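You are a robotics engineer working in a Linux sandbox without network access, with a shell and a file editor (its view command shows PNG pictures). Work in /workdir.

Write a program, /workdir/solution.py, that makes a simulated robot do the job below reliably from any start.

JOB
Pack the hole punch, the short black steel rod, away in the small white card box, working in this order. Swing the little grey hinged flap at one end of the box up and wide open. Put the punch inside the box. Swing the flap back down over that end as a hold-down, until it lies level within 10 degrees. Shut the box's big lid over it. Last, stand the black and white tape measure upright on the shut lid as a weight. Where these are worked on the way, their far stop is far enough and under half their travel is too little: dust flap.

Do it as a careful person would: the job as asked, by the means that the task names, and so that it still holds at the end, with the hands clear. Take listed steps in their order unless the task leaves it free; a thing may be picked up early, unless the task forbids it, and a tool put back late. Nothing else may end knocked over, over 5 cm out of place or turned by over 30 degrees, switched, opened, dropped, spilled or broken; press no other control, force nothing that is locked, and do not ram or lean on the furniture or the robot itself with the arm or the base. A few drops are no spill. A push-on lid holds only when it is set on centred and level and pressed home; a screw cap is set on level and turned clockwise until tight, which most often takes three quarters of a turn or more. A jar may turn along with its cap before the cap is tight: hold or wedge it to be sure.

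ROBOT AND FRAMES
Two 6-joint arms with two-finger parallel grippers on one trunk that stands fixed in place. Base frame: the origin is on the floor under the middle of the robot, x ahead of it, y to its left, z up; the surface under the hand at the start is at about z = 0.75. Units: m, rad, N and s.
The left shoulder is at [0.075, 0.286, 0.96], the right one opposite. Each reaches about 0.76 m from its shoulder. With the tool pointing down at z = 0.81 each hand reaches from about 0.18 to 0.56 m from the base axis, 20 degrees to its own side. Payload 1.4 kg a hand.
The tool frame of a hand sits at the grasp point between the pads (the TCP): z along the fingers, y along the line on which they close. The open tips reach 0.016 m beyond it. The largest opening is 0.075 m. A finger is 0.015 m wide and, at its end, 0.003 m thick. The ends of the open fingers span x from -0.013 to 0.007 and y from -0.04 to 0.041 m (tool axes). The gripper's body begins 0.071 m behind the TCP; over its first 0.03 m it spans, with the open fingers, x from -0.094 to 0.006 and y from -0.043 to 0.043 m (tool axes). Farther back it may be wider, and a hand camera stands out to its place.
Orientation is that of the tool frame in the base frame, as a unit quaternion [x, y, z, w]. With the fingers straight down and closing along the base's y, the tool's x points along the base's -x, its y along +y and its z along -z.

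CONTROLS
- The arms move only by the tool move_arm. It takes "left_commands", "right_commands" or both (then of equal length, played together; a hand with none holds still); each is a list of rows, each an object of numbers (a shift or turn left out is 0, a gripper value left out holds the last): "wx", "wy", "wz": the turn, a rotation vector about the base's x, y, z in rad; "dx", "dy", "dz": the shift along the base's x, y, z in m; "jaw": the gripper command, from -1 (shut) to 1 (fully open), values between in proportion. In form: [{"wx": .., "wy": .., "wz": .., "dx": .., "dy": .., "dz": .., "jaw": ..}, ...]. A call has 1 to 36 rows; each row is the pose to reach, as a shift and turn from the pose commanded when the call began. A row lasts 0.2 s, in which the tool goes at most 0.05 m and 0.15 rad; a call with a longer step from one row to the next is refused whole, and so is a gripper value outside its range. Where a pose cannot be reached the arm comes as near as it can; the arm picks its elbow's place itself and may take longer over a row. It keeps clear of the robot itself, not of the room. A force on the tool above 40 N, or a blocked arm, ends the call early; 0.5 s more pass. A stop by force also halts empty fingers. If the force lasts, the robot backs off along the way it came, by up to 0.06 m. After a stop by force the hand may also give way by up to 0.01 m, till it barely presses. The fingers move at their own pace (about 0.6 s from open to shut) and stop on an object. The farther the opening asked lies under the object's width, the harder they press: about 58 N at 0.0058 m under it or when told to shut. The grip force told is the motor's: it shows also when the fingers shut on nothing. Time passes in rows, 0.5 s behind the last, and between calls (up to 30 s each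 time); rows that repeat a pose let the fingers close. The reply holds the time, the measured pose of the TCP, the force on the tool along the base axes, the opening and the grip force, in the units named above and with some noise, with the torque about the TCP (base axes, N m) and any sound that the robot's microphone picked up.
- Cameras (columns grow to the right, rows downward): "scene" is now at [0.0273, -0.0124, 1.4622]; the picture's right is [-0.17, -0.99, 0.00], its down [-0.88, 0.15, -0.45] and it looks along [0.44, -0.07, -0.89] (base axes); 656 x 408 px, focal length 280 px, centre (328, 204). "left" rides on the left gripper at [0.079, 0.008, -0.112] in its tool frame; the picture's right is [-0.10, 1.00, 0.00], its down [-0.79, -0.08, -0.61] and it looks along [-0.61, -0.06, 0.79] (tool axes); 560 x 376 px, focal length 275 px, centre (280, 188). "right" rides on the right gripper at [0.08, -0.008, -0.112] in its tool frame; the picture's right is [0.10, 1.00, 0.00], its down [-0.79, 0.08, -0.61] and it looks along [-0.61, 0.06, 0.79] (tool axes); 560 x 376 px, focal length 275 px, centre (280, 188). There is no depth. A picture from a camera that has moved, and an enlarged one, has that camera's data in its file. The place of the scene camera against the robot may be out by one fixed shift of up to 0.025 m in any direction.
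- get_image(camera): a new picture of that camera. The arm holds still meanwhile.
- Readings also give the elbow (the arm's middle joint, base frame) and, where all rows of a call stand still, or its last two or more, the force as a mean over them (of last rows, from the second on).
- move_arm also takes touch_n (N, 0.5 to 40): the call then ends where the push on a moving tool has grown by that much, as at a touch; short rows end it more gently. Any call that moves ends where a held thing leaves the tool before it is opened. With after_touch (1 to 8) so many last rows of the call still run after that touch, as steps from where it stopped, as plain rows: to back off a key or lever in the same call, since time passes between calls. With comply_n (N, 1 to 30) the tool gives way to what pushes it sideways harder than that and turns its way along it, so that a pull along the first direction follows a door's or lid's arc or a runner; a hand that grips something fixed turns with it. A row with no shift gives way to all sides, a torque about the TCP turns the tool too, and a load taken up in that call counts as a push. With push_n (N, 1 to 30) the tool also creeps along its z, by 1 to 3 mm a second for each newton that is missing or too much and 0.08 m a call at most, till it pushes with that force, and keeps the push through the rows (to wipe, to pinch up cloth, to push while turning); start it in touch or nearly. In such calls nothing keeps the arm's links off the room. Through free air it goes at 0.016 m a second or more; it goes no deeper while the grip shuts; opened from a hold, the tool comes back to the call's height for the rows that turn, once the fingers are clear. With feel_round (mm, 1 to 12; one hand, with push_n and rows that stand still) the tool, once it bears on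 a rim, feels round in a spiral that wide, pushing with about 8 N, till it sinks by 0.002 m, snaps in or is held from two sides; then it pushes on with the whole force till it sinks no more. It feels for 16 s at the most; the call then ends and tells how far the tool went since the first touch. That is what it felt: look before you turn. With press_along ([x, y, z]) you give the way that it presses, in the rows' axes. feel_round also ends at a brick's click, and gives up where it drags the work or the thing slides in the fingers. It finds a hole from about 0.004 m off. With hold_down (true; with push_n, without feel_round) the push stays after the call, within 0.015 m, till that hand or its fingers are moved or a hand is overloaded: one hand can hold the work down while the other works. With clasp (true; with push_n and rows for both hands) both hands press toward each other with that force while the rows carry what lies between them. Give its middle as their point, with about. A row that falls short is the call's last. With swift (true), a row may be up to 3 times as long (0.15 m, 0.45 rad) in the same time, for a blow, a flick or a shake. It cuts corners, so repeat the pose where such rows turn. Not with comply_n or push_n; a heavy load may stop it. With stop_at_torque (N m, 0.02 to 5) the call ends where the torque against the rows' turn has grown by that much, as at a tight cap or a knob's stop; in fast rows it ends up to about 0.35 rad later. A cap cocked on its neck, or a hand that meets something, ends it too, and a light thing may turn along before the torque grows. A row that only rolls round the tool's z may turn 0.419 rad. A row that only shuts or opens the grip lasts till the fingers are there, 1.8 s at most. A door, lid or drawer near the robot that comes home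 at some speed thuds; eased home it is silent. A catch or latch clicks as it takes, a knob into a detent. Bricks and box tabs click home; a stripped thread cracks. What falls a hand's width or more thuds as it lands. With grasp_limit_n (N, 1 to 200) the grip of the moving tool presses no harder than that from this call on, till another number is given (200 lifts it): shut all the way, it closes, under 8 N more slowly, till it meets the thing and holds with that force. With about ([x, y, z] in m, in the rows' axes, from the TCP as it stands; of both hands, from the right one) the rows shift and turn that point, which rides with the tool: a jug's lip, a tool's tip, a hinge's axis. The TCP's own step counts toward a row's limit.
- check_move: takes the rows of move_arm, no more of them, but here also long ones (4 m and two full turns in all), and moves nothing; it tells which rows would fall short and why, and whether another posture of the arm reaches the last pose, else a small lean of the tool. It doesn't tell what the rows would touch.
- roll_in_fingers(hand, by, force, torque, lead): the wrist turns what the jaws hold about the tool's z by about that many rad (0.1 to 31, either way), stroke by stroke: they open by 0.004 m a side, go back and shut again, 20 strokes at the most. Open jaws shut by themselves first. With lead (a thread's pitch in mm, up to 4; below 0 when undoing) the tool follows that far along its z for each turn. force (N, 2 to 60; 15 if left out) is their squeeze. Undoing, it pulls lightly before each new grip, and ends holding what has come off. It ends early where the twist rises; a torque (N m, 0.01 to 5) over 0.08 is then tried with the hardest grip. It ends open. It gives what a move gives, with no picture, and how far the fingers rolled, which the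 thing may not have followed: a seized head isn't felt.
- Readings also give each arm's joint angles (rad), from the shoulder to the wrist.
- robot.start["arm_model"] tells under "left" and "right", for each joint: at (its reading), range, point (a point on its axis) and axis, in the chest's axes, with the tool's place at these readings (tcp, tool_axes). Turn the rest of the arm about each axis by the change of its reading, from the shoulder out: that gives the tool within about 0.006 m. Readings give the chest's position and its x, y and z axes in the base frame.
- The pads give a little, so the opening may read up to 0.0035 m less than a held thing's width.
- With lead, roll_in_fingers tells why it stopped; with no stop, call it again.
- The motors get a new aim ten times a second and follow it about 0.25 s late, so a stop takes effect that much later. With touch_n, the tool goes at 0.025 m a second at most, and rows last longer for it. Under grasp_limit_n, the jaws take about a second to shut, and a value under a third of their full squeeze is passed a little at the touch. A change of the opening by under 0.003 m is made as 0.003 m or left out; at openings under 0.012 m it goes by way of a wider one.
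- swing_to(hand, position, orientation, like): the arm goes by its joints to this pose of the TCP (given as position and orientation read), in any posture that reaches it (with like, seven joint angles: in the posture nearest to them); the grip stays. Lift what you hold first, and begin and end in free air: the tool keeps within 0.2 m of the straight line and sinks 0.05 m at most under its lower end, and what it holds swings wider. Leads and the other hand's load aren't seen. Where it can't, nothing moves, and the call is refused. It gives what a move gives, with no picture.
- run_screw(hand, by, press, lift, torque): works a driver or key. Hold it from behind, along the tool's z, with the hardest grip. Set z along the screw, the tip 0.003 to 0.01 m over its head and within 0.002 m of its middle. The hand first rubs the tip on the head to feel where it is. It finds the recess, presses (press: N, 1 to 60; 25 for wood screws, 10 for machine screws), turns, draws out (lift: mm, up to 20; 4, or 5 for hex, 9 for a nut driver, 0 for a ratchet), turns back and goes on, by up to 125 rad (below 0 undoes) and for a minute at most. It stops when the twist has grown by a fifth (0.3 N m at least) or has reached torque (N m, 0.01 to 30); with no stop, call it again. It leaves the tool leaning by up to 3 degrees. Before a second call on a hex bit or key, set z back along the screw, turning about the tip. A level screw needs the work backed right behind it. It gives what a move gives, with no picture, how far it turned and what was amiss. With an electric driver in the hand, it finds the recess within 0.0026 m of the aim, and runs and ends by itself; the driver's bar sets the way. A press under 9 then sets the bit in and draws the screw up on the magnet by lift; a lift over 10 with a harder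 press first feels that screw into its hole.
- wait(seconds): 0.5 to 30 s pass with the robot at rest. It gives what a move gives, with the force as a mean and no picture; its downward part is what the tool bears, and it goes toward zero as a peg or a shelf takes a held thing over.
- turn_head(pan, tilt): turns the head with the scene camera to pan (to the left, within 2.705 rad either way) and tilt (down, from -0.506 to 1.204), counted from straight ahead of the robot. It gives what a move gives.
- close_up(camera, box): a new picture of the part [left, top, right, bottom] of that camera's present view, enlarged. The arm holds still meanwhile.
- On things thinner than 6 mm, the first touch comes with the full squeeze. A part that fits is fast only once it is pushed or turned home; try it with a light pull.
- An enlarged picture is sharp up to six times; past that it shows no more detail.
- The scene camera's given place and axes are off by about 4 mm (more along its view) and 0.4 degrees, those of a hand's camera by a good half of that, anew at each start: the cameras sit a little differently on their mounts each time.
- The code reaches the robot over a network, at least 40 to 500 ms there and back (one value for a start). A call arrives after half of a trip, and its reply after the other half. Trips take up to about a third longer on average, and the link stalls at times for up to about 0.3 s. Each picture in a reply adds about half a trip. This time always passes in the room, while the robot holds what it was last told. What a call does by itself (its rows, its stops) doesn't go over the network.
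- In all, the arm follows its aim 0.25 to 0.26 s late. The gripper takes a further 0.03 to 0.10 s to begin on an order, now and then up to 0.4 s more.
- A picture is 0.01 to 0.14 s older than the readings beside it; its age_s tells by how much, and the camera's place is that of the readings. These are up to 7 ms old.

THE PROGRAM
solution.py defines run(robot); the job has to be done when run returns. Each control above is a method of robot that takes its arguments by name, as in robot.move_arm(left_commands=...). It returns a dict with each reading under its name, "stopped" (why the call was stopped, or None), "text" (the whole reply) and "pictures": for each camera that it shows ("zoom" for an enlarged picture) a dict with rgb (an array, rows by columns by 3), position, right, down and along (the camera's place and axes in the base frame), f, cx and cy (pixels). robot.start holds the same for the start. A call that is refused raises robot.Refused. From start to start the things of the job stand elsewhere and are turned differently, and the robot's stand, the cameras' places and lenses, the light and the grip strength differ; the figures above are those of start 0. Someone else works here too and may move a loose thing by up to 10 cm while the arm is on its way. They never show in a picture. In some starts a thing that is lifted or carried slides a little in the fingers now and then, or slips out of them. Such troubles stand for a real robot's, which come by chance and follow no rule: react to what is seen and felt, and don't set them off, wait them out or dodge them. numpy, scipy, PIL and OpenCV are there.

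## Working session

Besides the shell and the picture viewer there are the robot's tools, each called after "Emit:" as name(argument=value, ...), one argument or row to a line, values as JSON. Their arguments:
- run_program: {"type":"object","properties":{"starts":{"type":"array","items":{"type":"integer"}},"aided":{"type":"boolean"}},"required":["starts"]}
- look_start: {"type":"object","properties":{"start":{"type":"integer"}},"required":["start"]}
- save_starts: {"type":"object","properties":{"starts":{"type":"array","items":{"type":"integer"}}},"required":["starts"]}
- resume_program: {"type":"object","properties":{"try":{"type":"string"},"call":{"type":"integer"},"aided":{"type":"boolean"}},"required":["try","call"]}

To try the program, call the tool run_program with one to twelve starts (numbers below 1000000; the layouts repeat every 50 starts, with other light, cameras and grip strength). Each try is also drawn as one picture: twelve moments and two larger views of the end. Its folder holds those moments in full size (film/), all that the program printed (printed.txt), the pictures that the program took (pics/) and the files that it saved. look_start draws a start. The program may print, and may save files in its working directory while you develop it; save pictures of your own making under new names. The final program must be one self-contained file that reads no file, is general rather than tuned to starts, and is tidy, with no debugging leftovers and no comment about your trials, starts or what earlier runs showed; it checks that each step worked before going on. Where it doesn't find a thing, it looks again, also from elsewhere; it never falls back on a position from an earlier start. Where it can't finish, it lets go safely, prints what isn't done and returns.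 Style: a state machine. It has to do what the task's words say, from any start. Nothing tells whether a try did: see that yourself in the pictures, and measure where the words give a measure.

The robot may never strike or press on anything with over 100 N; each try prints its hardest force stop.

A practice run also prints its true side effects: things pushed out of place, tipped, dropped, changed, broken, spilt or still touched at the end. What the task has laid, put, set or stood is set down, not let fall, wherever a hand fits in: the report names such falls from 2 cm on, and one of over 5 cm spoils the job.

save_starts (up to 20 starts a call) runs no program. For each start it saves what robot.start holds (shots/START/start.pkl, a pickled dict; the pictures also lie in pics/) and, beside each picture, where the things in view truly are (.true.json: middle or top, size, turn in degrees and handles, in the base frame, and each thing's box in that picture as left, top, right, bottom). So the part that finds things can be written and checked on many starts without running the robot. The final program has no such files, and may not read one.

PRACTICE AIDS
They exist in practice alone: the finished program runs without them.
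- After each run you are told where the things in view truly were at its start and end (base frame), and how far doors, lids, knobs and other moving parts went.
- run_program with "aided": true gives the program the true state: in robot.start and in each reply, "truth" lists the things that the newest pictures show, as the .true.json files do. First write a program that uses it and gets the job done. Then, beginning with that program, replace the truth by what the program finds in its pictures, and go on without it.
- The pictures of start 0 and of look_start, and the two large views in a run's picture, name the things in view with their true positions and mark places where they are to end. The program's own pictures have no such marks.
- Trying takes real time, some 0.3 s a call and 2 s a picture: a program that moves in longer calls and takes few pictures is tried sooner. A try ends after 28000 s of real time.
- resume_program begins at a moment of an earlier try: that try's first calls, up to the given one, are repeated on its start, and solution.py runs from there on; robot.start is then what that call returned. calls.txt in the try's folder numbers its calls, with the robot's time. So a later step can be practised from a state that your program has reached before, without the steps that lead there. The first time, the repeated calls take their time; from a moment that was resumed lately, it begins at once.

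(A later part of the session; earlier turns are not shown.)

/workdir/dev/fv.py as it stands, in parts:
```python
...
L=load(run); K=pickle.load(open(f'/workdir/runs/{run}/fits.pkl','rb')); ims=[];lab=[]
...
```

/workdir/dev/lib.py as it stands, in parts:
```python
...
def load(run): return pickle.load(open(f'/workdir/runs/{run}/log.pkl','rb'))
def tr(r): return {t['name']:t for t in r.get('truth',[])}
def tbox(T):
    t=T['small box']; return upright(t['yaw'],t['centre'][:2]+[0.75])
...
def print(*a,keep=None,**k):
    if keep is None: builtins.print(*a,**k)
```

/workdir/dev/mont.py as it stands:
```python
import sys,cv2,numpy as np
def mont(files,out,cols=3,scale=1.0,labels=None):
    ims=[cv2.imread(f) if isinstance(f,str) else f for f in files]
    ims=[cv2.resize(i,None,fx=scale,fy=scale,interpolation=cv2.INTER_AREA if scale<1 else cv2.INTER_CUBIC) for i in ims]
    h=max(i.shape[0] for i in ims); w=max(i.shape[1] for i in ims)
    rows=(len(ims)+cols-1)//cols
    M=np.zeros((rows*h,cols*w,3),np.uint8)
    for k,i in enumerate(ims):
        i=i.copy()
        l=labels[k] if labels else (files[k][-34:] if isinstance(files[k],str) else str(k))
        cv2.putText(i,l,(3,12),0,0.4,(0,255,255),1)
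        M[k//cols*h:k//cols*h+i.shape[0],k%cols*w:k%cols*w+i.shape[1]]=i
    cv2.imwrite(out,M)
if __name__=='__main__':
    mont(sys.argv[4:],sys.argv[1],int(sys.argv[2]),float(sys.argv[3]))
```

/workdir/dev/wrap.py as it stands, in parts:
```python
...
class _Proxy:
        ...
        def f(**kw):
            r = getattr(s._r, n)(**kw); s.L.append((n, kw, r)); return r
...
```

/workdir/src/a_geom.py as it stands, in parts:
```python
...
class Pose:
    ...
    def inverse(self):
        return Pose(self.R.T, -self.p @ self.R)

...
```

Emit:
run_program(
  starts=[32,36,37,25,50,57,60,64,55,54,76,77],
  aided=true,
)

```text
start 32: the program ran to its end; ended at 245 s after 141 calls; force stops 0; side effects: none; picture: runs/018_start32/film.png
truly, at the start (base frame, m): dust flap middle [0.389, -0.104, 0.812], turned to -0.0 degrees (shut -5.0, open 130.0); hole punch middle [0.382, -0.277, 0.756], turned 0.0 degrees; small white box top [0.343, -0.076, 0.753], turned -34.0 degrees; box lid middle [0.378, -0.023, 0.86], turned to 110.0 degrees (shut 0.0, open 150.0); tape measure middle [0.449, 0.146, 0.783], turned 38.0 degrees; small box middle [0.343, -0.076, 0.781], turned -34.0 degrees; polish sponge middle [0.555, -0.39, 0.766]; wrist strap tab middle [0.55, 0.007, 0.753], turned -90.0 degrees; strap end middle [0.55, -0.026, 0.752], turned to 0.0 degrees (shut -70.0, open 70.0); new wrist strap middle [0.55, -0.116, 0.752]; marking pen middle [0.313, 0.35, 0.755], turned -90.0 degrees
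truly, at the end (base frame, m): dust flap middle [0.389, -0.151, 0.814], turned to 6.9 degrees (shut -5.0, open 130.0); box lid middle [0.335, -0.141, 0.813], turned to -0.0 degrees (shut 0.0, open 150.0); tape measure middle [0.338, -0.129, 0.849], turned -30.0 degrees; small box middle [0.337, -0.134, 0.781], turned -21.0 degrees; marking pen middle [0.313, 0.35, 0.755], turned -90.0 degrees; polish sponge middle [0.555, -0.39, 0.766]
truly, parts that move: dust flap turns from -5 (shut) to 130 (open) degrees: -0 at the start, -0 to 115.6 on the way, 6.9 at the end; box lid turns from 0 (shut) to 150 (open) degrees: 110 at the start, -0 to 110.2 on the way, -0 at the end; strap end turns from -70 (shut) to 70 (open) degrees: 0 at the start, 0 to 0 on the way, 0 at the end; pouch mouth turns from 0 (shut) to 26 (open) degrees: -0 at the start, -0 to -0 on the way, -0 at the end

start 36: the program ran to its end; ended at 296 s after 149 calls; force stops 0; side effects: none; picture: runs/018_start36/film.png
truly, at the start (base frame, m): dust flap middle [0.416, 0.005, 0.812], turned to -0.0 degrees (shut -5.0, open 130.0); hole punch middle [0.332, -0.227, 0.756], turned 0.0 degrees; small white box top [0.414, 0.059, 0.753], turned -90.0 degrees; box lid middle [0.478, 0.059, 0.86], turned to 110.0 degrees (shut 0.0, open 150.0); tape measure middle [0.365, 0.252, 0.783], turned 13.0 degrees; small box middle [0.414, 0.059, 0.781], turned -90.0 degrees; new wrist strap middle [0.5, -0.066, 0.752]; marking pen middle [0.263, 0.4, 0.755], turned -90.0 degrees; ring tab middle [0.644, 0.21, 0.753], turned 10.0 degrees; polish sponge middle [0.505, -0.34, 0.766]; leather blank middle [0.663, 0.176, 0.751], turned -90.0 degrees
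truly, at the end (base frame, m): dust flap middle [0.42, 0.003, 0.811], turned to -5.0 degrees (shut -5.0, open 130.0); box lid middle [0.409, 0.056, 0.813], turned to -0.0 degrees (shut 0.0, open 150.0); tape measure middle [0.42, 0.061, 0.849], turned 1.0 degrees; small box middle [0.416, 0.057, 0.781], turned -87.0 degrees; marking pen middle [0.263, 0.4, 0.755], turned -90.0 degrees; polish sponge middle [0.505, -0.34, 0.766]; strapless pouch middle [0.538, 0.508, 0.776], turned -87.0 degrees; pouch mouth middle [0.545, 0.508, 0.793], turned to -0.0 degrees (shut 0.0, open 26.0)
truly, parts that move: dust flap turns from -5 (shut) to 130 (open) degrees: -0 at the start, -5 to 127.5 on the way, -5 at the end; box lid turns from 0 (shut) to 150 (open) degrees: 110 at the start, -0 to 110.1 on the way, -0 at the end; pouch mouth turns from 0 (shut) to 26 (open) degrees: -0 at the start, -0 to -0 on the way, -0 at the end; strap end turns from -70 (shut) to 70 (open) degrees: 0 at the start, 0 to 0 on the way, -0 at the end; strap end turns from -70 (shut) to 70 (open) degrees: 0 at the start, 0 to 0 on the way, 0 at the end; strap end turns from -70 (shut) to 70 (open) degrees: -0 at the start, -0 to -0 on the way, -0 at the end
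[26] OPEN_FLAP: the right arm stopped: stopped in row 6 (right hand): the held thing left the tool; the commanded pose is now the measured one
[92] CLOSE_FLAP: the left hand does not see the thing where it was

start 37: the program ran to its end; ended at 318 s after 159 calls; force stops 0; side effects: none; picture: runs/018_start37/film.png
truly, at the start (base frame, m): dust flap middle [0.344, -0.049, 0.812], turned to -0.0 degrees (shut -5.0, open 130.0); hole punch middle [0.382, -0.227, 0.756], turned 0.0 degrees; small white box top [0.371, -0.002, 0.753], turned -122.0 degrees; box lid middle [0.426, -0.036, 0.86], turned to 110.0 degrees (shut 0.0, open 150.0); tape measure middle [0.455, 0.35, 0.783], turned -36.0 degrees; small box middle [0.371, -0.002, 0.781], turned -122.0 degrees; new wrist strap middle [0.55, -0.066, 0.752]; wrist strap tab middle [0.55, 0.057, 0.753], turned -90.0 degrees; strap end middle [0.55, 0.024, 0.752], turned to 0.0 degrees (shut -70.0, open 70.0); marking pen middle [0.313, 0.4, 0.755], turned -90.0 degrees; polish sponge middle [0.555, -0.34, 0.766]
truly, at the end (base frame, m): dust flap middle [0.368, -0.01, 0.811], turned to -3.2 degrees (shut -5.0, open 130.0); box lid middle [0.392, 0.039, 0.813], turned to -0.0 degrees (shut 0.0, open 150.0); tape measure middle [0.398, 0.038, 0.849], turned 0.0 degrees; small box middle [0.397, 0.035, 0.781], turned -125.0 degrees; marking pen middle [0.313, 0.4, 0.755], turned -90.0 degrees; polish sponge middle [0.555, -0.34, 0.766]; strapless pouch middle [0.588, 0.508, 0.776], turned -87.0 degrees
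truly, parts that move: dust flap turns from -5 (shut) to 130 (open) degrees: -0 at the start, -3.2 to 130 on the way, -3.2 at the end; box lid turns from 0 (shut) to 150 (open) degrees: 110 at the start, -0 to 110.1 on the way, -0 at the end; strap end turns from -70 (shut) to 70 (open) degrees: 0 at the start, 0 to 0 on the way, -0 at the end; pouch mouth turns from 0 (shut) to 26 (open) degrees: -0 at the start, -0 to -0 on the way, -0 at the end

start 25: the program ran to its end; ended at 208 s after 154 calls; force stops 0; side effects: none; picture: runs/018_start25/film.png
truly, at the start (base frame, m): dust flap middle [0.43, -0.06, 0.812], turned to -0.0 degrees (shut -5.0, open 130.0); hole punch middle [0.482, -0.228, 0.756], turned 0.0 degrees; small white box top [0.463, -0.017, 0.753], turned -130.0 degrees; box lid middle [0.512, -0.058, 0.86], turned to 110.0 degrees (shut 0.0, open 150.0); tape measure middle [0.463, 0.188, 0.783], turned 10.0 degrees; small box middle [0.463, -0.017, 0.781], turned -130.0 degrees; marking pen middle [0.413, 0.4, 0.755], turned -90.0 degrees
truly, at the end (base frame, m): dust flap middle [0.395, -0.051, 0.825], turned to 127.7 degrees (shut -5.0, open 130.0); hole punch middle [0.475, -0.059, 0.756], turned 126.0 degrees; small white box top [0.454, 0.001, 0.753], turned -140.0 degrees; box lid middle [0.496, -0.048, 0.86], turned to 110.1 degrees (shut 0.0, open 150.0); tape measure middle [0.463, 0.188, 0.783], turned 10.0 degrees; small box middle [0.454, 0.001, 0.781], turned -140.0 degrees; marking pen middle [0.413, 0.4, 0.755], turned -90.0 degrees
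truly, parts that move: dust flap turns from -5 (shut) to 130 (open) degrees: -0 at the start, -0 to 127.7 on the way, 127.7 at the end; box lid turns from 0 (shut) to 150 (open) degrees: 110 at the start, 110 to 110.1 on the way, 110.1 at the end; strap end turns from -70 (shut) to 70 (open) degrees: 0 at the start, 0 to 0 on the way, 0 at the end; pouch mouth turns from 0 (shut) to 26 (open) degrees: -0 at the start, -0 to -0 on the way, -0 at the end
[54] TAKE_PUNCH: the fingers did not close on the punch
[78] LAY_PUNCH: the right arm stopped: stopped in row 9 (right hand): the held thing left the tool; the commanded pose is now the measured one
[122] TAKE_PUNCH: no hand has a clear way to the work
[150] TAKE_PUNCH: no hand has a clear way to the work
[154] Not done: put the punch in the box; swing the flap back down; shut the lid; stand the tape measure on the lid

start 50: the program ran to its end; ended at 323 s after 179 calls; force stops 0; side effects: none; picture: runs/018_start50/film.png
truly, at the start (base frame, m): dust flap middle [0.373, -0.028, 0.812], turned to -0.0 degrees (shut -5.0, open 130.0); hole punch middle [0.382, -0.277, 0.756], turned 0.0 degrees; small white box top [0.424, -0.009, 0.753], turned -162.0 degrees; box lid middle [0.444, -0.07, 0.86], turned to 110.0 degrees (shut 0.0, open 150.0); tape measure middle [0.386, 0.259, 0.783], turned 147.0 degrees; small box middle [0.424, -0.009, 0.781], turned -162.0 degrees; new wrist strap middle [0.55, -0.116, 0.752]; marking pen middle [0.313, 0.35, 0.755], turned -90.0 degrees; wrist strap tab middle [0.55, 0.007, 0.753], turned -90.0 degrees; polish sponge middle [0.555, -0.39, 0.766]
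truly, at the end (base frame, m): dust flap middle [0.373, -0.031, 0.811], turned to -5.0 degrees (shut -5.0, open 130.0); box lid middle [0.422, -0.005, 0.813], turned to -0.0 degrees (shut 0.0, open 150.0); tape measure middle [0.422, -0.017, 0.849], turned -29.0 degrees; small box middle [0.424, -0.012, 0.781], turned -161.0 degrees; marking pen middle [0.313, 0.35, 0.755], turned -90.0 degrees; polish sponge middle [0.555, -0.39, 0.766]
truly, parts that move: dust flap turns from -5 (shut) to 130 (open) degrees: -0 at the start, -5 to 129.8 on the way, -5 at the end; box lid turns from 0 (shut) to 150 (open) degrees: 110 at the start, -0 to 110.1 on the way, -0 at the end; strap end turns from -70 (shut) to 70 (open) degrees: 0 at the start, 0 to 0 on the way, 0 at the end; pouch mouth turns from 0 (shut) to 26 (open) degrees: -0 at the start, -0 to -0 on the way, -0 at the end
[54] LAY_PUNCH: the right arm stopped: stopped in row 5 (right hand): the held thing left the tool; the commanded pose is now the measured one
[140] STAND_TAPE: the left arm stopped: stopped in row 8 (left hand): the held thing left the tool; the commanded pose is now the measured one

start 57: the program ran to its end; ended at 285 s after 167 calls; force stops 0; side effects: none; picture: runs/018_start57/film.png
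truly, at the start (base frame, m): dust flap middle [0.401, -0.029, 0.812], turned to -0.0 degrees (shut -5.0, open 130.0); hole punch middle [0.332, -0.177, 0.756], turned 0.0 degrees; small white box top [0.383, 0.022, 0.753], turned -73.0 degrees; box lid middle [0.444, 0.041, 0.86], turned to 110.0 degrees (shut 0.0, open 150.0); tape measure middle [0.385, 0.29, 0.783], turned 110.0 degrees; small box middle [0.383, 0.022, 0.781], turned -73.0 degrees; wrist strap tab middle [0.5, 0.107, 0.753], turned -90.0 degrees; polish sponge middle [0.505, -0.29, 0.766]; new wrist strap middle [0.5, -0.016, 0.752]; marking pen middle [0.263, 0.45, 0.755], turned -90.0 degrees; polish tin middle [0.6, -0.31, 0.759], turned -90.0 degrees; leather blank middle [0.663, 0.226, 0.751], turned -90.0 degrees
truly, at the end (base frame, m): box lid middle [0.383, 0.018, 0.813], turned to -0.0 degrees (shut 0.0, open 150.0); tape measure middle [0.393, 0.019, 0.849], turned -180.0 degrees; small box middle [0.39, 0.021, 0.781], turned -70.0 degrees; marking pen middle [0.263, 0.45, 0.755], turned -90.0 degrees; polish sponge middle [0.505, -0.29, 0.766]; strapless pouch middle [0.538, 0.558, 0.776], turned -87.0 degrees; pouch mouth middle [0.545, 0.558, 0.793], turned to -0.0 degrees (shut 0.0, open 26.0)
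truly, parts that move: dust flap turns from -5 (shut) to 130 (open) degrees: -0 at the start, -5 to 126.1 on the way, -5 at the end; box lid turns from 0 (shut) to 150 (open) degrees: 110 at the start, -0 to 110.4 on the way, -0 at the end; pouch mouth turns from 0 (shut) to 26 (open) degrees: -0 at the start, -0 to -0 on the way, -0 at the end; strap end turns from -70 (shut) to 70 (open) degrees: -0 at the start, -0 to -0 on the way, 0 at the end
[58] TAKE_PUNCH: the left arm stopped: stopped in row 3 (left hand): the held thing left the tool; the commanded pose is now the measured one

start 60: the program ran to its end; ended at 256 s after 139 calls; force stops 0; side effects: none; picture: runs/018_start60/film.png
truly, at the start (base frame, m): dust flap middle [0.328, -0.105, 0.812], turned to -0.0 degrees (shut -5.0, open 130.0); hole punch middle [0.332, -0.277, 0.756], turned 0.0 degrees; small white box top [0.318, -0.052, 0.753], turned -81.0 degrees; box lid middle [0.381, -0.042, 0.86], turned to 110.0 degrees (shut 0.0, open 150.0); tape measure middle [0.391, 0.252, 0.783], turned -174.0 degrees; small box middle [0.318, -0.052, 0.781], turned -81.0 degrees; new wrist strap middle [0.5, -0.116, 0.752]; wrist strap tab middle [0.5, 0.007, 0.753], turned -90.0 degrees; strap end middle [0.5, -0.026, 0.752], turned to 0.0 degrees (shut -70.0, open 70.0); marking pen middle [0.263, 0.35, 0.755], turned -90.0 degrees; polish sponge middle [0.505, -0.39, 0.766]
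truly, at the end (base frame, m): box lid middle [0.315, -0.076, 0.813], turned to -0.0 degrees (shut 0.0, open 150.0); tape measure middle [0.321, -0.076, 0.849], turned -179.0 degrees; small box middle [0.322, -0.074, 0.781], turned -80.0 degrees; marking pen middle [0.263, 0.35, 0.755], turned -90.0 degrees; polish sponge middle [0.505, -0.39, 0.766]; strapless pouch middle [0.538, 0.458, 0.776], turned -87.0 degrees; pouch mouth middle [0.545, 0.458, 0.793], turned to -0.0 degrees (shut 0.0, open 26.0)
truly, parts that move: dust flap turns from -5 (shut) to 130 (open) degrees: -0 at the start, -3.3 to 126.5 on the way, -3.3 at the end; box lid turns from 0 (shut) to 150 (open) degrees: 110 at the start, -0 to 110.1 on the way, -0 at the end; strap end turns from -70 (shut) to 70 (open) degrees: 0 at the start, 0 to 0 on the way, 0 at the end; pouch mouth turns from 0 (shut) to 26 (open) degrees: -0 at the start, -0 to -0 on the way, -0 at the end

start 64: the program ran to its end; ended at 268 s after 132 calls; force stops 0; side effects: none; picture: runs/018_start64/film.png
truly, at the start (base frame, m): dust flap middle [0.368, -0.088, 0.812], turned to -0.0 degrees (shut -5.0, open 130.0); hole punch middle [0.382, -0.227, 0.756], turned 0.0 degrees; small white box top [0.372, -0.034, 0.753], turned -96.0 degrees; box lid middle [0.436, -0.041, 0.86], turned to 110.0 degrees (shut 0.0, open 150.0); tape measure middle [0.401, 0.314, 0.783], turned 161.0 degrees; small box middle [0.372, -0.034, 0.781], turned -96.0 degrees; wrist strap tab middle [0.55, 0.057, 0.753], turned -90.0 degrees; strap end middle [0.55, 0.024, 0.752], turned to 0.0 degrees (shut -70.0, open 70.0); new wrist strap middle [0.55, -0.066, 0.752]; polish sponge middle [0.555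, -0.34, 0.766]; marking pen middle [0.313, 0.4, 0.755], turned -90.0 degrees
truly, at the end (base frame, m): dust flap middle [0.372, -0.08, 0.811], turned to -5.0 degrees (shut -5.0, open 130.0); box lid middle [0.37, -0.025, 0.813], turned to -0.0 degrees (shut 0.0, open 150.0); tape measure middle [0.377, -0.028, 0.849], turned 180.0 degrees; small box middle [0.377, -0.026, 0.781], turned -98.0 degrees; marking pen middle [0.313, 0.4, 0.755], turned -90.0 degrees; polish sponge middle [0.555, -0.34, 0.766]
truly, parts that move: dust flap turns from -5 (shut) to 130 (open) degrees: -0 at the start, -5 to 127.9 on the way, -5 at the end; box lid turns from 0 (shut) to 150 (open) degrees: 110 at the start, -0 to 110.2 on the way, -0 at the end; strap end turns from -70 (shut) to 70 (open) degrees: 0 at the start, 0 to 0 on the way, 0 at the end; pouch mouth turns from 0 (shut) to 26 (open) degrees: -0 at the start, -0 to -0 on the way, -0 at the end

start 55: the program ran to its end; ended at 308 s after 162 calls; force stops 0; side effects: none; picture: runs/018_start55/film.png
truly, at the start (base frame, m): dust flap middle [0.375, 0.029, 0.812], turned to -0.0 degrees (shut -5.0, open 130.0); hole punch middle [0.382, -0.177, 0.756], turned 0.0 degrees; small white box top [0.381, 0.083, 0.753], turned -99.0 degrees; box lid middle [0.444, 0.074, 0.86], turned to 110.0 degrees (shut 0.0, open 150.0); tape measure middle [0.414, 0.295, 0.783], turned -179.0 degrees; small box middle [0.381, 0.083, 0.781], turned -99.0 degrees; marking pen middle [0.313, 0.45, 0.755], turned -90.0 degrees; wrist strap tab middle [0.55, 0.107, 0.753], turned -90.0 degrees; new wrist strap middle [0.55, -0.016, 0.752]; polish sponge middle [0.555, -0.29, 0.766]
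truly, at the end (base frame, m): dust flap middle [0.382, 0.032, 0.811], turned to -5.0 degrees (shut -5.0, open 130.0); box lid middle [0.378, 0.087, 0.813], turned to -0.0 degrees (shut 0.0, open 150.0); tape measure middle [0.385, 0.083, 0.849], turned 179.0 degrees; small box middle [0.385, 0.086, 0.781], turned -96.0 degrees; marking pen middle [0.313, 0.45, 0.755], turned -90.0 degrees; polish sponge middle [0.555, -0.29, 0.766]
truly, parts that move: dust flap turns from -5 (shut) to 130 (open) degrees: -0 at the start, -5 to 126.4 on the way, -5 at the end; box lid turns from 0 (shut) to 150 (open) degrees: 110 at the start, -0 to 110.1 on the way, -0 at the end; strap end turns from -70 (shut) to 70 (open) degrees: 0 at the start, 0 to 0 on the way, 0 at the end; pouch mouth turns from 0 (shut) to 26 (open) degrees: -0 at the start, -0 to -0 on the way, -0 at the end
[56] LAY_PUNCH: the right arm stopped: stopped in row 6 (right hand): the held thing left the tool; the commanded pose is now the measured one

start 54: the program ran to its end; ended at 258 s after 151 calls; force stops 0; side effects: none; picture: runs/018_start54/film.png
truly, at the start (base frame, m): dust flap middle [0.502, 0.015, 0.812], turned to -0.0 degrees (shut -5.0, open 130.0); hole punch middle [0.432, -0.228, 0.756], turned 0.0 degrees; small white box top [0.496, 0.069, 0.753], turned -86.0 degrees; box lid middle [0.56, 0.073, 0.86], turned to 110.0 degrees (shut 0.0, open 150.0); tape measure middle [0.437, 0.23, 0.783], turned -88.0 degrees; small box middle [0.496, 0.069, 0.781], turned -86.0 degrees; marking pen middle [0.363, 0.4, 0.755], turned -90.0 degrees; new wrist strap middle [0.6, -0.066, 0.752]; strap end middle [0.6, 0.024, 0.752], turned to 0.0 degrees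 (shut -70.0, open 70.0); polish sponge middle [0.605, -0.34, 0.766]
truly, at the end (base frame, m): box lid middle [0.441, 0.078, 0.813], turned to -0.0 degrees (shut 0.0, open 150.0); tape measure middle [0.45, 0.075, 0.849], turned 0.0 degrees; small box middle [0.448, 0.079, 0.781], turned -84.0 degrees; marking pen middle [0.363, 0.4, 0.755], turned -90.0 degrees
truly, parts that move: dust flap turns from -5 (shut) to 130 (open) degrees: -0 at the start, -5 to 125.8 on the way, -5 at the end; box lid turns from 0 (shut) to 150 (open) degrees: 110 at the start, -0 to 110.1 on the way, -0 at the end; strap end turns from -70 (shut) to 70 (open) degrees: 0 at the start, 0 to 0 on the way, 0 at the end; pouch mouth turns from 0 (shut) to 26 (open) degrees: -0 at the start, -0 to -0 on the way, -0 at the end

start 76: the program ran to its end; ended at 211 s after 130 calls; force stops 0; side effects: none; picture: runs/018_start76/film.png
truly, at the start (base frame, m): dust flap middle [0.377, -0.012, 0.812], turned to -0.0 degrees (shut -5.0, open 130.0); hole punch middle [0.382, -0.177, 0.756], turned 0.0 degrees; small white box top [0.415, 0.027, 0.753], turned -136.0 degrees; box lid middle [0.459, -0.019, 0.86], turned to 110.0 degrees (shut 0.0, open 150.0); tape measure middle [0.47, 0.282, 0.783], turned 117.0 degrees; small box middle [0.415, 0.027, 0.781], turned -136.0 degrees; new wrist strap middle [0.55, -0.016, 0.752]; strap end middle [0.55, 0.074, 0.752], turned to 0.0 degrees (shut -70.0, open 70.0); wrist strap tab middle [0.55, 0.107, 0.753], turned -90.0 degrees; polish sponge middle [0.555, -0.29, 0.766]
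truly, at the end (base frame, m): dust flap middle [0.374, -0.014, 0.811], turned to -5.0 degrees (shut -5.0, open 130.0); box lid middle [0.407, 0.029, 0.813], turned to -0.0 degrees (shut 0.0, open 150.0); tape measure middle [0.414, 0.024, 0.849], turned 180.0 degrees; small box middle [0.412, 0.024, 0.781], turned -136.0 degrees; marking pen middle [0.313, 0.45, 0.755], turned -90.0 degrees; polish sponge middle [0.555, -0.29, 0.766]
truly, parts that move: dust flap turns from -5 (shut) to 130 (open) degrees: -0 at the start, -5 to 128 on the way, -5 at the end; box lid turns from 0 (shut) to 150 (open) degrees: 110 at the start, -0 to 110.1 on the way, -0 at the end; strap end turns from -70 (shut) to 70 (open) degrees: 0 at the start, 0 to 0 on the way, 0 at the end; strap end turns from -70 (shut) to 70 (open) degrees: 0 at the start, 0 to 0 on the way, 0 at the end; strap end turns from -70 (shut) to 70 (open) degrees: -0 at the start, -0 to -0 on the way, -0 at the end; pouch mouth turns from 0 (shut) to 26 (open) degrees: -0 at the start, -0 to -0 on the way, -0 at the end

start 77: the program ran to its end; ended at 234 s after 129 calls; force stops 0; side effects: none; picture: runs/018_start77/film.png
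truly, at the start (base frame, m): dust flap middle [0.417, 0.084, 0.812], turned to -0.0 degrees (shut -5.0, open 130.0); hole punch middle [0.382, -0.227, 0.756], turned 0.0 degrees; small white box top [0.417, 0.138, 0.753], turned -93.0 degrees; box lid middle [0.481, 0.135, 0.86], turned to 110.0 degrees (shut 0.0, open 150.0); tape measure middle [0.408, 0.311, 0.783], turned -43.0 degrees; small box middle [0.417, 0.138, 0.781], turned -93.0 degrees; marking pen middle [0.313, 0.4, 0.755], turned -90.0 degrees; new wrist strap middle [0.55, -0.066, 0.752]; strap end middle [0.55, 0.024, 0.752], turned to 0.0 degrees (shut -70.0, open 70.0); wrist strap tab middle [0.55, 0.057, 0.753], turned -90.0 degrees; strapless pouch middle [0.588, 0.508, 0.776], turned -87.0 degrees; pouch mouth middle [0.595, 0.508, 0.793], turned to -0.0 degrees (shut 0.0, open 26.0)
truly, at the end (base frame, m): dust flap middle [0.418, 0.071, 0.811], turned to -5.0 degrees (shut -5.0, open 130.0); box lid middle [0.411, 0.126, 0.813], turned to -0.0 degrees (shut 0.0, open 150.0); tape measure middle [0.418, 0.129, 0.849], turned 0.0 degrees; small box middle [0.418, 0.125, 0.781], turned -92.0 degrees; marking pen middle [0.313, 0.4, 0.755], turned -90.0 degrees; polish sponge middle [0.555, -0.34, 0.766]
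truly, parts that move: dust flap turns from -5 (shut) to 130 (open) degrees: -0 at the start, -5 to 130 on the way, -5 at the end; box lid turns from 0 (shut) to 150 (open) degrees: 110 at the start, -0 to 110.2 on the way, -0 at the end; strap end turns from -70 (shut) to 70 (open) degrees: 0 at the start, 0 to 0 on the way, 0 at the end; pouch mouth turns from 0 (shut) to 26 (open) degrees: -0 at the start, -0 to -0 on the way, -0 at the end; zip slider slides from 0 (shut) to 127 (open) mm: 0 at the start, 0 to 0 on the way, 0 at the end
```

```bash
cd /workdir && python3 dev/ok.py 018 | cut -c1-200; python3 dev/sm.py 018_start25 | cut -c1-250; python3 dev/sm.py 018_start32 | cut -c1-250;  python3 dev/sm.py 018_start36 | cut -c1-250; python3 dev/tl.py 018_start25 34 80 | grep -v lower | cut -c1-170 | awk 'NR<22 || /punch=|box=/'
```

```text
018_start25 ROP!PL!PIP!P!X al0.78 bs0.9 w0.8 box20 punch[22,59,6] f127.7 l110.1 tape[-127,-137,33] t1 [54] TAKE_PUNCH: the fingers did not close on the punch [78] LAY_PUNCH: the right arm stopped: sto
018_start32 ROPLCSTU al0.84 bs0.84 w0.9 box58 punch[-5,2,10] f6.9 l-0.0 tape[-1,5,99] t1
018_start36 RO!OPLC!CSTU al0.6 bs0.83 w0.83 box3 punch[3,2,10] f-5.0 l-0.0 tape[-4,4,99] t1 [26] OPEN_FLAP: the right arm stopped: stopped in row 6 (right hand): the held thing left  [92] CLOSE_FLAP: 
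018_start37 ROOPLCCSTU al0.78 bs0.88 w0.53 box45 punch[-5,2,10] f-3.2 l-0.0 tape[-3,-1,99] t1
018_start50 ROPL!PLCSTU!TU al0.79 bs0.9 w0.85 box3 punch[-3,-6,10] f-5.0 l-0.0 tape[4,4,99] t1 [54] LAY_PUNCH: the right arm stopped: stopped in row 5 (right hand): the held thing left  [140] STAND_TA
018_start54 ROPLCCSTU al0.71 bs0.85 w0.82 box49 punch[5,10,10] f-5.0 l-0.0 tape[4,2,99] t1
018_start55 ROPL!PLCSTU al0.77 bs0.88 w0.89 box5 punch[-4,17,10] f-5.0 l-0.0 tape[3,0,99] t1 [56] LAY_PUNCH: the right arm stopped: stopped in row 6 (right hand): the held thing left 
018_start57 ROP!PLCSTU al0.65 bs0.88 w0.78 box7 punch[4,4,10] f-5.0 l-0.0 tape[3,2,99] t1 [58] TAKE_PUNCH: the left arm stopped: stopped in row 3 (left hand): the held thing left t
018_start60 RROPLCSTU al0.77 bs0.92 w0.43 box22 punch[1,5,10] f-3.3 l-0.0 tape[2,-1,99] t1
018_start64 ROPLCSTU al0.79 bs0.93 w0.85 box9 punch[2,4,10] f-5.0 l-0.0 tape[2,0,99] t1
018_start76 ROPLCSTU al0.74 bs0.9 w0.9 box4 punch[1,1,10] f-5.0 l-0.0 tape[-1,1,99] t1
018_start77 ROPLCSTU al0.73 bs0.83 w0.84 box13 punch[19,8,10] f-5.0 l-0.0 tape[-4,0,99] t1
018_start25 real 468 cpu 75 f1 l110 s.91 [-0.0 110.0 [463,-17] -130] shows 0.93 0.94 TAPE 0 [0.462 0.2 0.75 ] 10 0.94 
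 8 RAISE_FLAP l1.0 (20mm 4d .9) (9mm 0d .81) (1mm 0d .79) f64 l110 s.9 [63.2 110.0 [461,-17] -131] 
 19 OPEN_FLAP l0.98 (27mm 4d .88) (6mm 0d .85) (0mm 0d .86) f130 l108 s.92 [127.7 110.1 [466,-13] -131] 
 35 TAKE_PUNCH r1.0 (33mm 4d .86) (17mm 0d .78) (14mm 0d .81) (19mm 0d .85) (4mm 0d .84) low22.2/0.4N TAKE_PUNCH: the fingers did not close on the punch 
 54 RECOVER f130 l110 s.92 [127.7 110.1 [466,-13] -131] 
 58 TAKE_PUNCH r0.8 (17mm 2d .9) (5mm 0d .91) low0.7/6.9N 
 77 LAY_PUNCH LAY_PUNCH: the right arm stopped: stopped in row 9 (right hand): the held thing left the tool; the commanded p 
 78 RECOVER f130 l110 s.94 [127.7 110.1 [454,1] -140] 
 81 TAKE_PUNCH 
 87 LOOK_INSIDE (22mm 4d .96) dark 0.2 f130 l110 s.95 [127.7 110.1 [454,1] -140] 
 93 TAKE_PUNCH TAKE_PUNCH: no hand has a clear way to the work 
 122 RECOVER f130 l110 s.95 [127.7 110.1 [454,1] -140] 
 124 TAKE_PUNCH TAKE_PUNCH: no hand has a clear way to the work 
 150 RECOVER f130 l110 s.95 [127.7 110.1 [454,1] -140] 
 152 GIVE_UP Not done: put the punch in the box; swing the flap back down; shut the lid; stand the tape measure on the lid
018_start32 real 459 cpu 53 f-2 l110 s.96 [-0.0 110.0 [343,-76] -34] shows 0.93 0.95 TAPE 0 [0.45 0.149 0.75 ] 38 0.95 
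 8 RAISE_FLAP r1.0 (38mm 12d .89) (26mm 1d .91) (2mm 0d .89) f52 l112 s.93 [58.0 110.1 [349,-141] -23] 
 20 OPEN_FLAP r0.98 (36mm 6d .87) (6mm 0d .89) (1mm 1d .89) f118 l112 s.89 [115.6 110.2 [337,-134] -21] 
 36 TAKE_PUNCH r0.98 (11mm 2d .87) (6mm 0d .9) (3mm 0d .87) low2.2/11.1N 
 57 LAY_PUNCH (25mm 5d .91) (5mm 1d .91) (1mm 1d .89) low0.7/9.5N dark 10.3 f118 l112 s.89 [115.6 110.2 [337,-134] -21] 
 82 CLOSE_FLAP r0.9 (15mm 4d .86) (5mm 0d .86) (1mm 0d .86) f4 l112 s.93 [6.9 110.2 [337,-134] -21] 
 96 SHUT_LID r0.98 (27mm 5d .98) (5mm 1d .96) fNone l0 s.84 [6.9 0.4 [337,-134] -21] shows 0.93 0.95 TAPE 0 [0.45 0.149 0.75 ] 38 0.95 
 109 TAKE_TAPE l1.0 (12mm 3d .93) (2mm 0d .93) 
 119 STAND_TAPE l0.0 (19mm 3d .84) (3mm 1d .89) low0.1/5.3N fNone l0 s.85 [6.9 -0.0 [337,-134] -21] shows 0.97 0.76 TAPE 0 [ 0.336 -0.125 0.815] -30 0.76
018_start36 real 481 cpu 53 f1 l110 s.88 [-0.0 110.0 [414,59] -90] shows 0.87 0.9 TAPE 0 [0.361 0.257 0.75 ] 13 0.9 
 8 RAISE_FLAP l1.0 (9mm 5d .88) (2mm 1d .78) f55 l110 s.87 [55.2 110.0 [415,58] -89] 
 17 OPEN_FLAP r0.98 (15mm 2d .81) (3mm 0d .77) OPEN_FLAP: the right arm stopped: stopped in row 6 (right hand): the held thing left the tool; the commanded p 
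 26 RECOVER f73 l110 s.87 [73.1 110.1 [414,56] -88] 
 30 OPEN_FLAP r0.98 (16mm 2d .82) (3mm 1d .76) f127 l110 s.83 [126.5 110.1 [415,57] -87] 
 44 TAKE_PUNCH r1.0 (9mm 1d .91) (2mm 0d .9) low1.6/12.7N 
 63 LAY_PUNCH (12mm 2d .92) (2mm 0d .9) low1.1/3.5N dark 9.2 f127 l110 s.83 [126.5 110.1 [415,57] -87] 
 88 CLOSE_FLAP l0.9 (12mm 5d .74) (3mm 1d .6) CLOSE_FLAP: the left hand does not see the thing where it was 
 92 RECOVER f127 l110 s.84 [126.5 110.1 [415,57] -87] 
 96 CLOSE_FLAP r0.9 (17mm 2d .77) (5mm 1d .62) f-5 l110 s.87 [-5.0 110.1 [415,57] -87] 
 107 SHUT_LID l0.83 (10mm 5d .93) (2mm 0d .84) fNone l0 s.96 [-5.0 -0.0 [415,57] -87] shows 0.85 0.89 TAPE 0 [0.361 0.258 0.75 ] 13 0.89 
 118 TAKE_TAPE l1.0 (10mm 3d .95) (3mm 0d .94) 
 128 STAND_TAPE l0.0 (5mm 2d .96) (2mm 0d .95) low-3.1/4.2N fNone l0 s.92 [-5.0 -0.0 [416,57] -87] shows 0.94 0.81 TAPE 0 [0.413 0.066 0.815] 0 0.81
   [34]   examine [ 0.466 -0.001  0.75 ] -130 0.91
   [35]   angle [(28, 130), (0, 112), (0, 109), (0, 106), (-9, 103)]
   [35]   BOX [ 0.464 -0.001  0.75 ] -130.6 flap 130 lid 108 0.92 0.7537
   [35]  STATE TAKE_PUNCH
   [37]   examine [ 0.484 -0.214  0.756] 94 0.88
   [37]   way right 1.0 0.0
38 r t82.6 n20 [0.488,-0.253,0.844] e[1,-1,6] F[4,0,2] g40.1/0  
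   [39]   align right [-14.7  21.2 -20. ] [-3.8 -0.4 -2.2] 0.86 1.0
40 r t85.0 n4 [0.471,-0.198,0.78] e[3,0,5] F[0,0,2] g40.1/0  
   [41]   align right [  9.7 -13.2  -2.8] [-0.  -0.  -0.2] 0.78 1.0
42 r t87.0 n2 [0.476,-0.208,0.775] e[-1,2,3] F[-6,0,1] g40.1/0  
   [43]   align right [  2.  -12.1   7.5] [0.3 0.  0.3] 0.81 1.0
44 r t89.0 n2 [0.478,-0.22,0.779] e[-1,3,-1] F[-3,1,0] g40.1/0  
   [45]   align right [  0.9 -16.4   9.1] [0.4 0.  0.1] 0.85 1.0
46 r t91.0 n2 [0.476,-0.239,0.782] e[-3,1,-7] F[2,1,-1] g40.1/0  
   [47]   align right [-0.1 -1.4  3.4] [ 0.1  0.  -0.1] 0.84 1.0
48 r t92.8 n1 [0.475,-0.24,0.784] e[-4,1,-8] F[0,0,-2] g40.1/0  
49 r t93.6 n1 [0.478,-0.241,0.79] e[-5,1,-8] F[0,0,-3] g40.1/0  
50 r t94.4 n1 [0.479,-0.241,0.789] e[-3,1,-4] F[-3,0,1] g40.1/0  
51 r t95.2 n1 [0.482,-0.242,0.79] e[-1,0,1] F[1,1,-1] g40.1/0  
52 r t95.9 n1 [0.485,-0.241,0.79] e[2,0,5] F[0,0,0] g40.1/0  
76 r t131.1 n4 [0.481,-0.234,0.765] e[2,1,0] F[1,0,0] g9.5/54   punch=([0.483,-0.228,0.756],-1.0,88)
77 r t132.1 n2 [0.472,-0.234,0.779] e[-6,0,-10] F[4,0,-3] g9.5/54   punch=([0.474,-0.229,0.769],-1.0,88)
```

```bash
cd /workdir && cat > dev/slips.py <<'E'
from lib import *
for d in sorted(glob.glob(f'/workdir/runs/{sys.argv[1]}*')):
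    run=os.path.basename(d)
    try: L=load(run)
    except Exception: continue
    T={}
    for i,(n,kw,r) in enumerate(L):
        T.update(tr(r))
        if n=='move_arm' and r['stopped'] and 'left the tool' in r['stopped']:
            h='left' if 'left_commands' in kw else 'right'; g=L[i-1][2].get(h+'_finger_gap',0)
            name='hole punch' if 0.006<g<0.02 else 'tape measure' if g>0.02 else None
            if not name or not T: continue
            nxt=next((tr(q[2]) for q in L[i+3:] if name in tr(q[2])),None)
            if not nxt: print(run,i,name,'unseen'); continue
            b=tbox({**T,**nxt}).inverse(); f=lambda p:(b(p)*1000).round().astype(int).tolist()
            print(run,i,name,r['stopped'][11:17],'of',len(kw[h+'_commands']),'yaw',round(-b.yaw),'from',f(L[i-1][2][h+'_position']),'at',f(r[h+'_position']),'lands',f(nxt[name]['centre']),nxt[name].get('tilt'))
E
python3 dev/slips.py 01; python3 dev/sm.py 018_start37 | cut -c1-200 | head -8; python3 dev/sm.py 018_start54 | cut -c1-200 | head -8;python3 dev/sm.py 018_start60 | cut -c1-200 | head -5; cat dev/fv.py
```

```text
012_start15 54 hole punch row 6  of 18 yaw -128 from [183, 124, 42] at [112, 113, 145] lands [108, 134, 6] 88
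013_start24 53 hole punch row 2  of 2 yaw -103 from [260, -34, 18] at [262, -40, 38] lands [260, -45, 6] 88
013_start25 112 tape measure row 11 of 11 yaw -131 from [-151, -129, 73] at [-10, 12, 163] lands [-12, 25, 81] 90
016_start30 54 hole punch row 9  of 12 yaw -46 from [145, -150, 30] at [64, -39, 126] lands [5, -97, 6] 88
018_start25 78 hole punch row 9  of 17 yaw -140 from [137, 192, 29] at [72, 134, 195] lands [22, 59, 6] 88
018_start36 25 tape measure row 2  of 4 yaw -88 from [47, -4, 78] at [48, -3, 80] lands [-198, -42, 33] 1
018_start50 54 hole punch row 5  of 19 yaw -161 from [134, 238, 33] at [63, 177, 81] lands [108, 184, 6] 89
018_start50 140 tape measure row 8  of 14 yaw -161 from [-47, -269, 69] at [-33, -126, 118] lands [-69, -218, 16] 90
018_start55 56 hole punch row 6  of 16 yaw -96 from [268, 22, 35] at [162, 53, 103] lands [179, 2, 6] 88
018_start57 58 hole punch row 3  of 3 yaw -70 from [159, -129, 25] at [155, -129, 46] lands [160, -123, 6] 88
018_start37 real 502 cpu 55 f1 l110 s.92 [-0.0 110.0 [371,-2] -122] shows 0.89 0.87 TAPE 0 [0.449 0.349 0.75 ] -36 0.87 
 8 RAISE_FLAP l1.0 (7mm 4d .88) (2mm 1d .78) f67 l110 s.95 [66.5 110.0 [371,-3] -122] 
 18 OPEN_FLAP l0.53 (8mm 4d .93) (2mm 0d .89) f115 l110 s.92 [113.2 110.0 [370,-4] -122] 
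 32 OPEN_FLAP r0.67 (32mm 5d .92) (5mm 0d .91) (0mm 0d .9) f127 l110 s.88 [126.1 110.1 [370,-3] -122] 
 47 TAKE_PUNCH r1.0 (21mm 2d .92) (4mm 0d .91) low-2.3/7.4N 
 67 LAY_PUNCH (21mm 5d .93) (3mm 1d .86) low-8.8/4.4N dark 10.5 f127 l112 s.88 [126.1 110.1 [371,-3] -122] 
 94 CLOSE_FLAP l0.8 (14mm 3d .82) (2mm 0d .85) f130 l110 s.92 [128.4 110.1 [397,35] -125] 
 105 CLOSE_FLAP l0.9 (17mm 3d .89) (1mm 0d .89) f-2 l110 s.91 [-3.2 110.1 [397,35] -125] 
018_start54 real 462 cpu 53 f1 l110 s.85 [-0.0 110.0 [496,69] -86] shows 0.94 0.91 TAPE 0 [0.436 0.232 0.75 ] -87 0.91 
 8 RAISE_FLAP l1.0 (48mm 6d .9) (10mm 1d .87) (1mm 0d .87) f46 l110 s.89 [46.5 110.0 [446,57] -83] 
 22 OPEN_FLAP r0.94 (15mm 3d .83) (4mm 0d .86) f118 l110 s.85 [117.4 110.0 [448,51] -82] 
 39 TAKE_PUNCH r1.0 (6mm 2d .91) (3mm 0d .91) low1.7/8.5N 
 58 LAY_PUNCH (7mm 3d .94) (1mm 1d .92) low1.3/3.2N dark 11.7 f118 l110 s.86 [117.4 110.1 [448,51] -82] 
 79 CLOSE_FLAP l0.9 (40mm 7d .83) (6mm 0d .71) (0mm 0d .72) f76 l110 s.9 [74.6 110.1 [445,80] -85] 
 93 CLOSE_FLAP l1.0 (41mm 6d .86) (3mm 1d .8) f-5 l110 s.89 [-5.0 110.1 [447,79] -84] 
 103 SHUT_LID l0.82 (40mm 6d .93) (10mm 0d .77) (1mm 0d .78) fNone l0 s.96 [-5.0 -0.0 [448,79] -84] shows 0.92 0.91 TAPE 0 [0.436 0.232 0.75 ] -87 0.91 
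018_start60 real 457 cpu 52 f-2 l110 s.96 [-0.0 110.0 [318,-52] -81] shows 0.92 0.93 TAPE 0 [0.387 0.243 0.75 ] -175 0.93 
 8 RAISE_FLAP l0.43 (16mm 3d .86) (6mm 0d .95) (1mm 0d .96) f22 l110 s.96 [23.6 110.0 [321,-64] -81] 
 19 RAISE_FLAP l0.43 (13mm 3d .77) (5mm 1d .84) f49 l110 s.95 [50.1 110.0 [322,-69] -81] 
 30 OPEN_FLAP r0.57 (4mm 4d .9) (2mm 0d .96) f127 l112 s.93 [126.5 110.0 [322,-74] -80] 
 44 TAKE_PUNCH r1.0 (17mm 1d .91) (3mm 0d .91) low-2.1/14.7N 
# fits montage: RUN out cols scale [idx...]
from lib import *
run,out,cols,scale=sys.argv[1:5]; idx=[int(a) for a in sys.argv[5:]]
L=load(run); K=pickle.load(open(f'/workdir/runs/{run}/fits.pkl','rb')); ims=[];lab=[]
for k in K:
    if idx and k['i'] not in idx: continue
    j=k['i']
    while not L[j][2].get('pictures'): j-=1
    im=np.ascontiguousarray(list(L[j][2]['pictures'].values())[0]['rgb'][...,::-1])
    for p,kd in zip(k['px'],k['kinds']): cv2.circle(im,tuple(np.round(np.clip(p,-999,2000)*4).astype(int).tolist()),5,[(0,0,255),(0,255,0),(255,0,255),(255,128,0),(0,200,255)][kd],-1,cv2.LINE_AA,2)
    ims.append(im); lab.append(f"{k['i']} {k['score']:.2f}")
mont(ims,out,int(cols),float(scale),lab)
```

View /workdir/runs/018_start25/film.png

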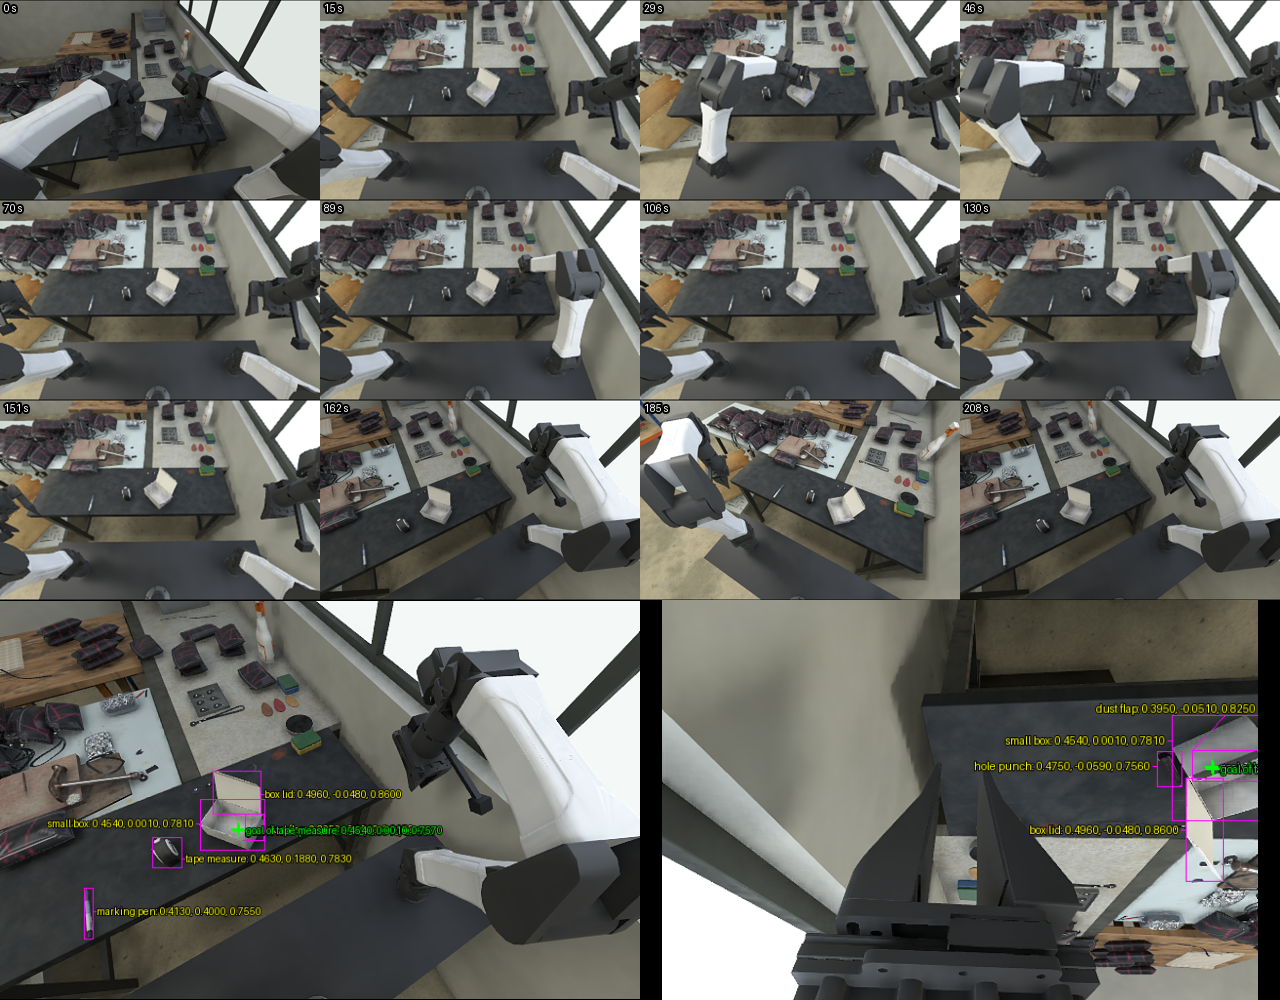

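```bash
cd /workdir && python3 dev/tl.py 016_start31 146 156 | cut -c1-170; python3 dev/tl.py 018_start25 49 54 | grep lower; python3 dev/tl.py 018_start37 98 102 | cut -c1-170; python3 dev/fv.py 018_start25 dev/a.png 3 0.8 39 41 43 45 47 62
```

```text
146 l t221.1 n1 [0.39,-0.056,0.872] e[0,7,-23] F[7,-3,-4] g71.5/59   measure=([0.392,-0.055,0.865],151.0,3)
147 l t221.9 n1 [0.39,-0.058,0.881] e[1,6,-21] F[5,-1,-4] g71.5/58   measure=([0.392,-0.058,0.874],151.0,3)
148 l t222.6 n1 [0.39,-0.06,0.88] e[1,5,-17] F[5,-1,-3] g71.5/59   measure=([0.391,-0.059,0.874],151.0,4)
   [148]   lower 20 22.5 -17.0 -3.0
149 l t223.4 n1 [0.39,-0.06,0.878] e[1,5,-15] F[6,-2,-3] g71.5/59   measure=([0.391,-0.059,0.871],151.0,4)
   [149]   lower 16 20.6 -14.9 -3.3
150 l t224.1 n1 [0.39,-0.06,0.876] e[1,5,-13] F[3,0,-2] g71.5/59   measure=([0.391,-0.059,0.869],151.0,4)
   [150]   lower 12 18.1 -13.4 -2.1
151 l t224.9 n1 [0.39,-0.06,0.874] e[1,5,-11] F[0,1,-2] g71.5/59   measure=([0.391,-0.059,0.868],151.0,4)
   [151]   lower 8 16.6 -10.9 -2.1
152 l t225.7 n1 [0.39,-0.06,0.873] e[2,4,-8] F[1,0,-1] g71.5/58   measure=([0.392,-0.059,0.867],151.0,4)
   [152]   lower 4 15.5 -8.0 -0.6
153 l t226.4 n1 [0.39,-0.061,0.867] e[2,4,-6] F[-3,3,-1] g71.5/59   measure=([0.392,-0.059,0.861],151.0,4)
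154 l t227.8 n4 [0.39,-0.063,0.871] e[1,1,-2] F[2,-1,0] g75.0/0   measure=([0.396,-0.059,0.849],151.0,1)
155 l t228.9 n3 [0.389,-0.062,0.9] e[0,3,-11] F[-4,2,-2] g75.0/0  
   [155]  STATE CHECK
156 l t233.5 n20 [0.203,0.466,1.028] e[2,0,1] F[4,1,2] g75.0/0  
   [50]   lower 20 22.0 -3.6 0.6
   [51]   lower 16 22.3 0.7 -0.6
   [52]   lower 12 22.2 4.6 0.4
   [98]   align left [ 1.1 -0.2  1.4] [-0.3 -0.1 -0.2] 0.85 0.42
99 l t197.1 n1 [0.314,-0.079,0.86] e[-1,3,-1] F[-2,3,2] g0.0/42  
100 l t201.2 n16 [0.345,-0.045,0.827] e[2,-8,11] F[-1,-1,4] g0.0/42   box=([0.398,0.031,0.781],-122.0,0) flap=130.0 punch=([0.401,0.034,0.76],-35.0,88)
101 l t202.9 n4 [0.341,-0.036,0.858] e[-3,1,-8] F[-1,0,-3] g0.0/43   box=([0.397,0.035,0.781],-125.0,0) flap=128.4 punch=([0.401,0.038,0.76],-38.0,88)
   [101]  STATE CHECK
102 l t208.7 n24 [0.201,0.485,1.013] e[-1,-1,-4] F[0,-1,-2] g0.0/43  
```

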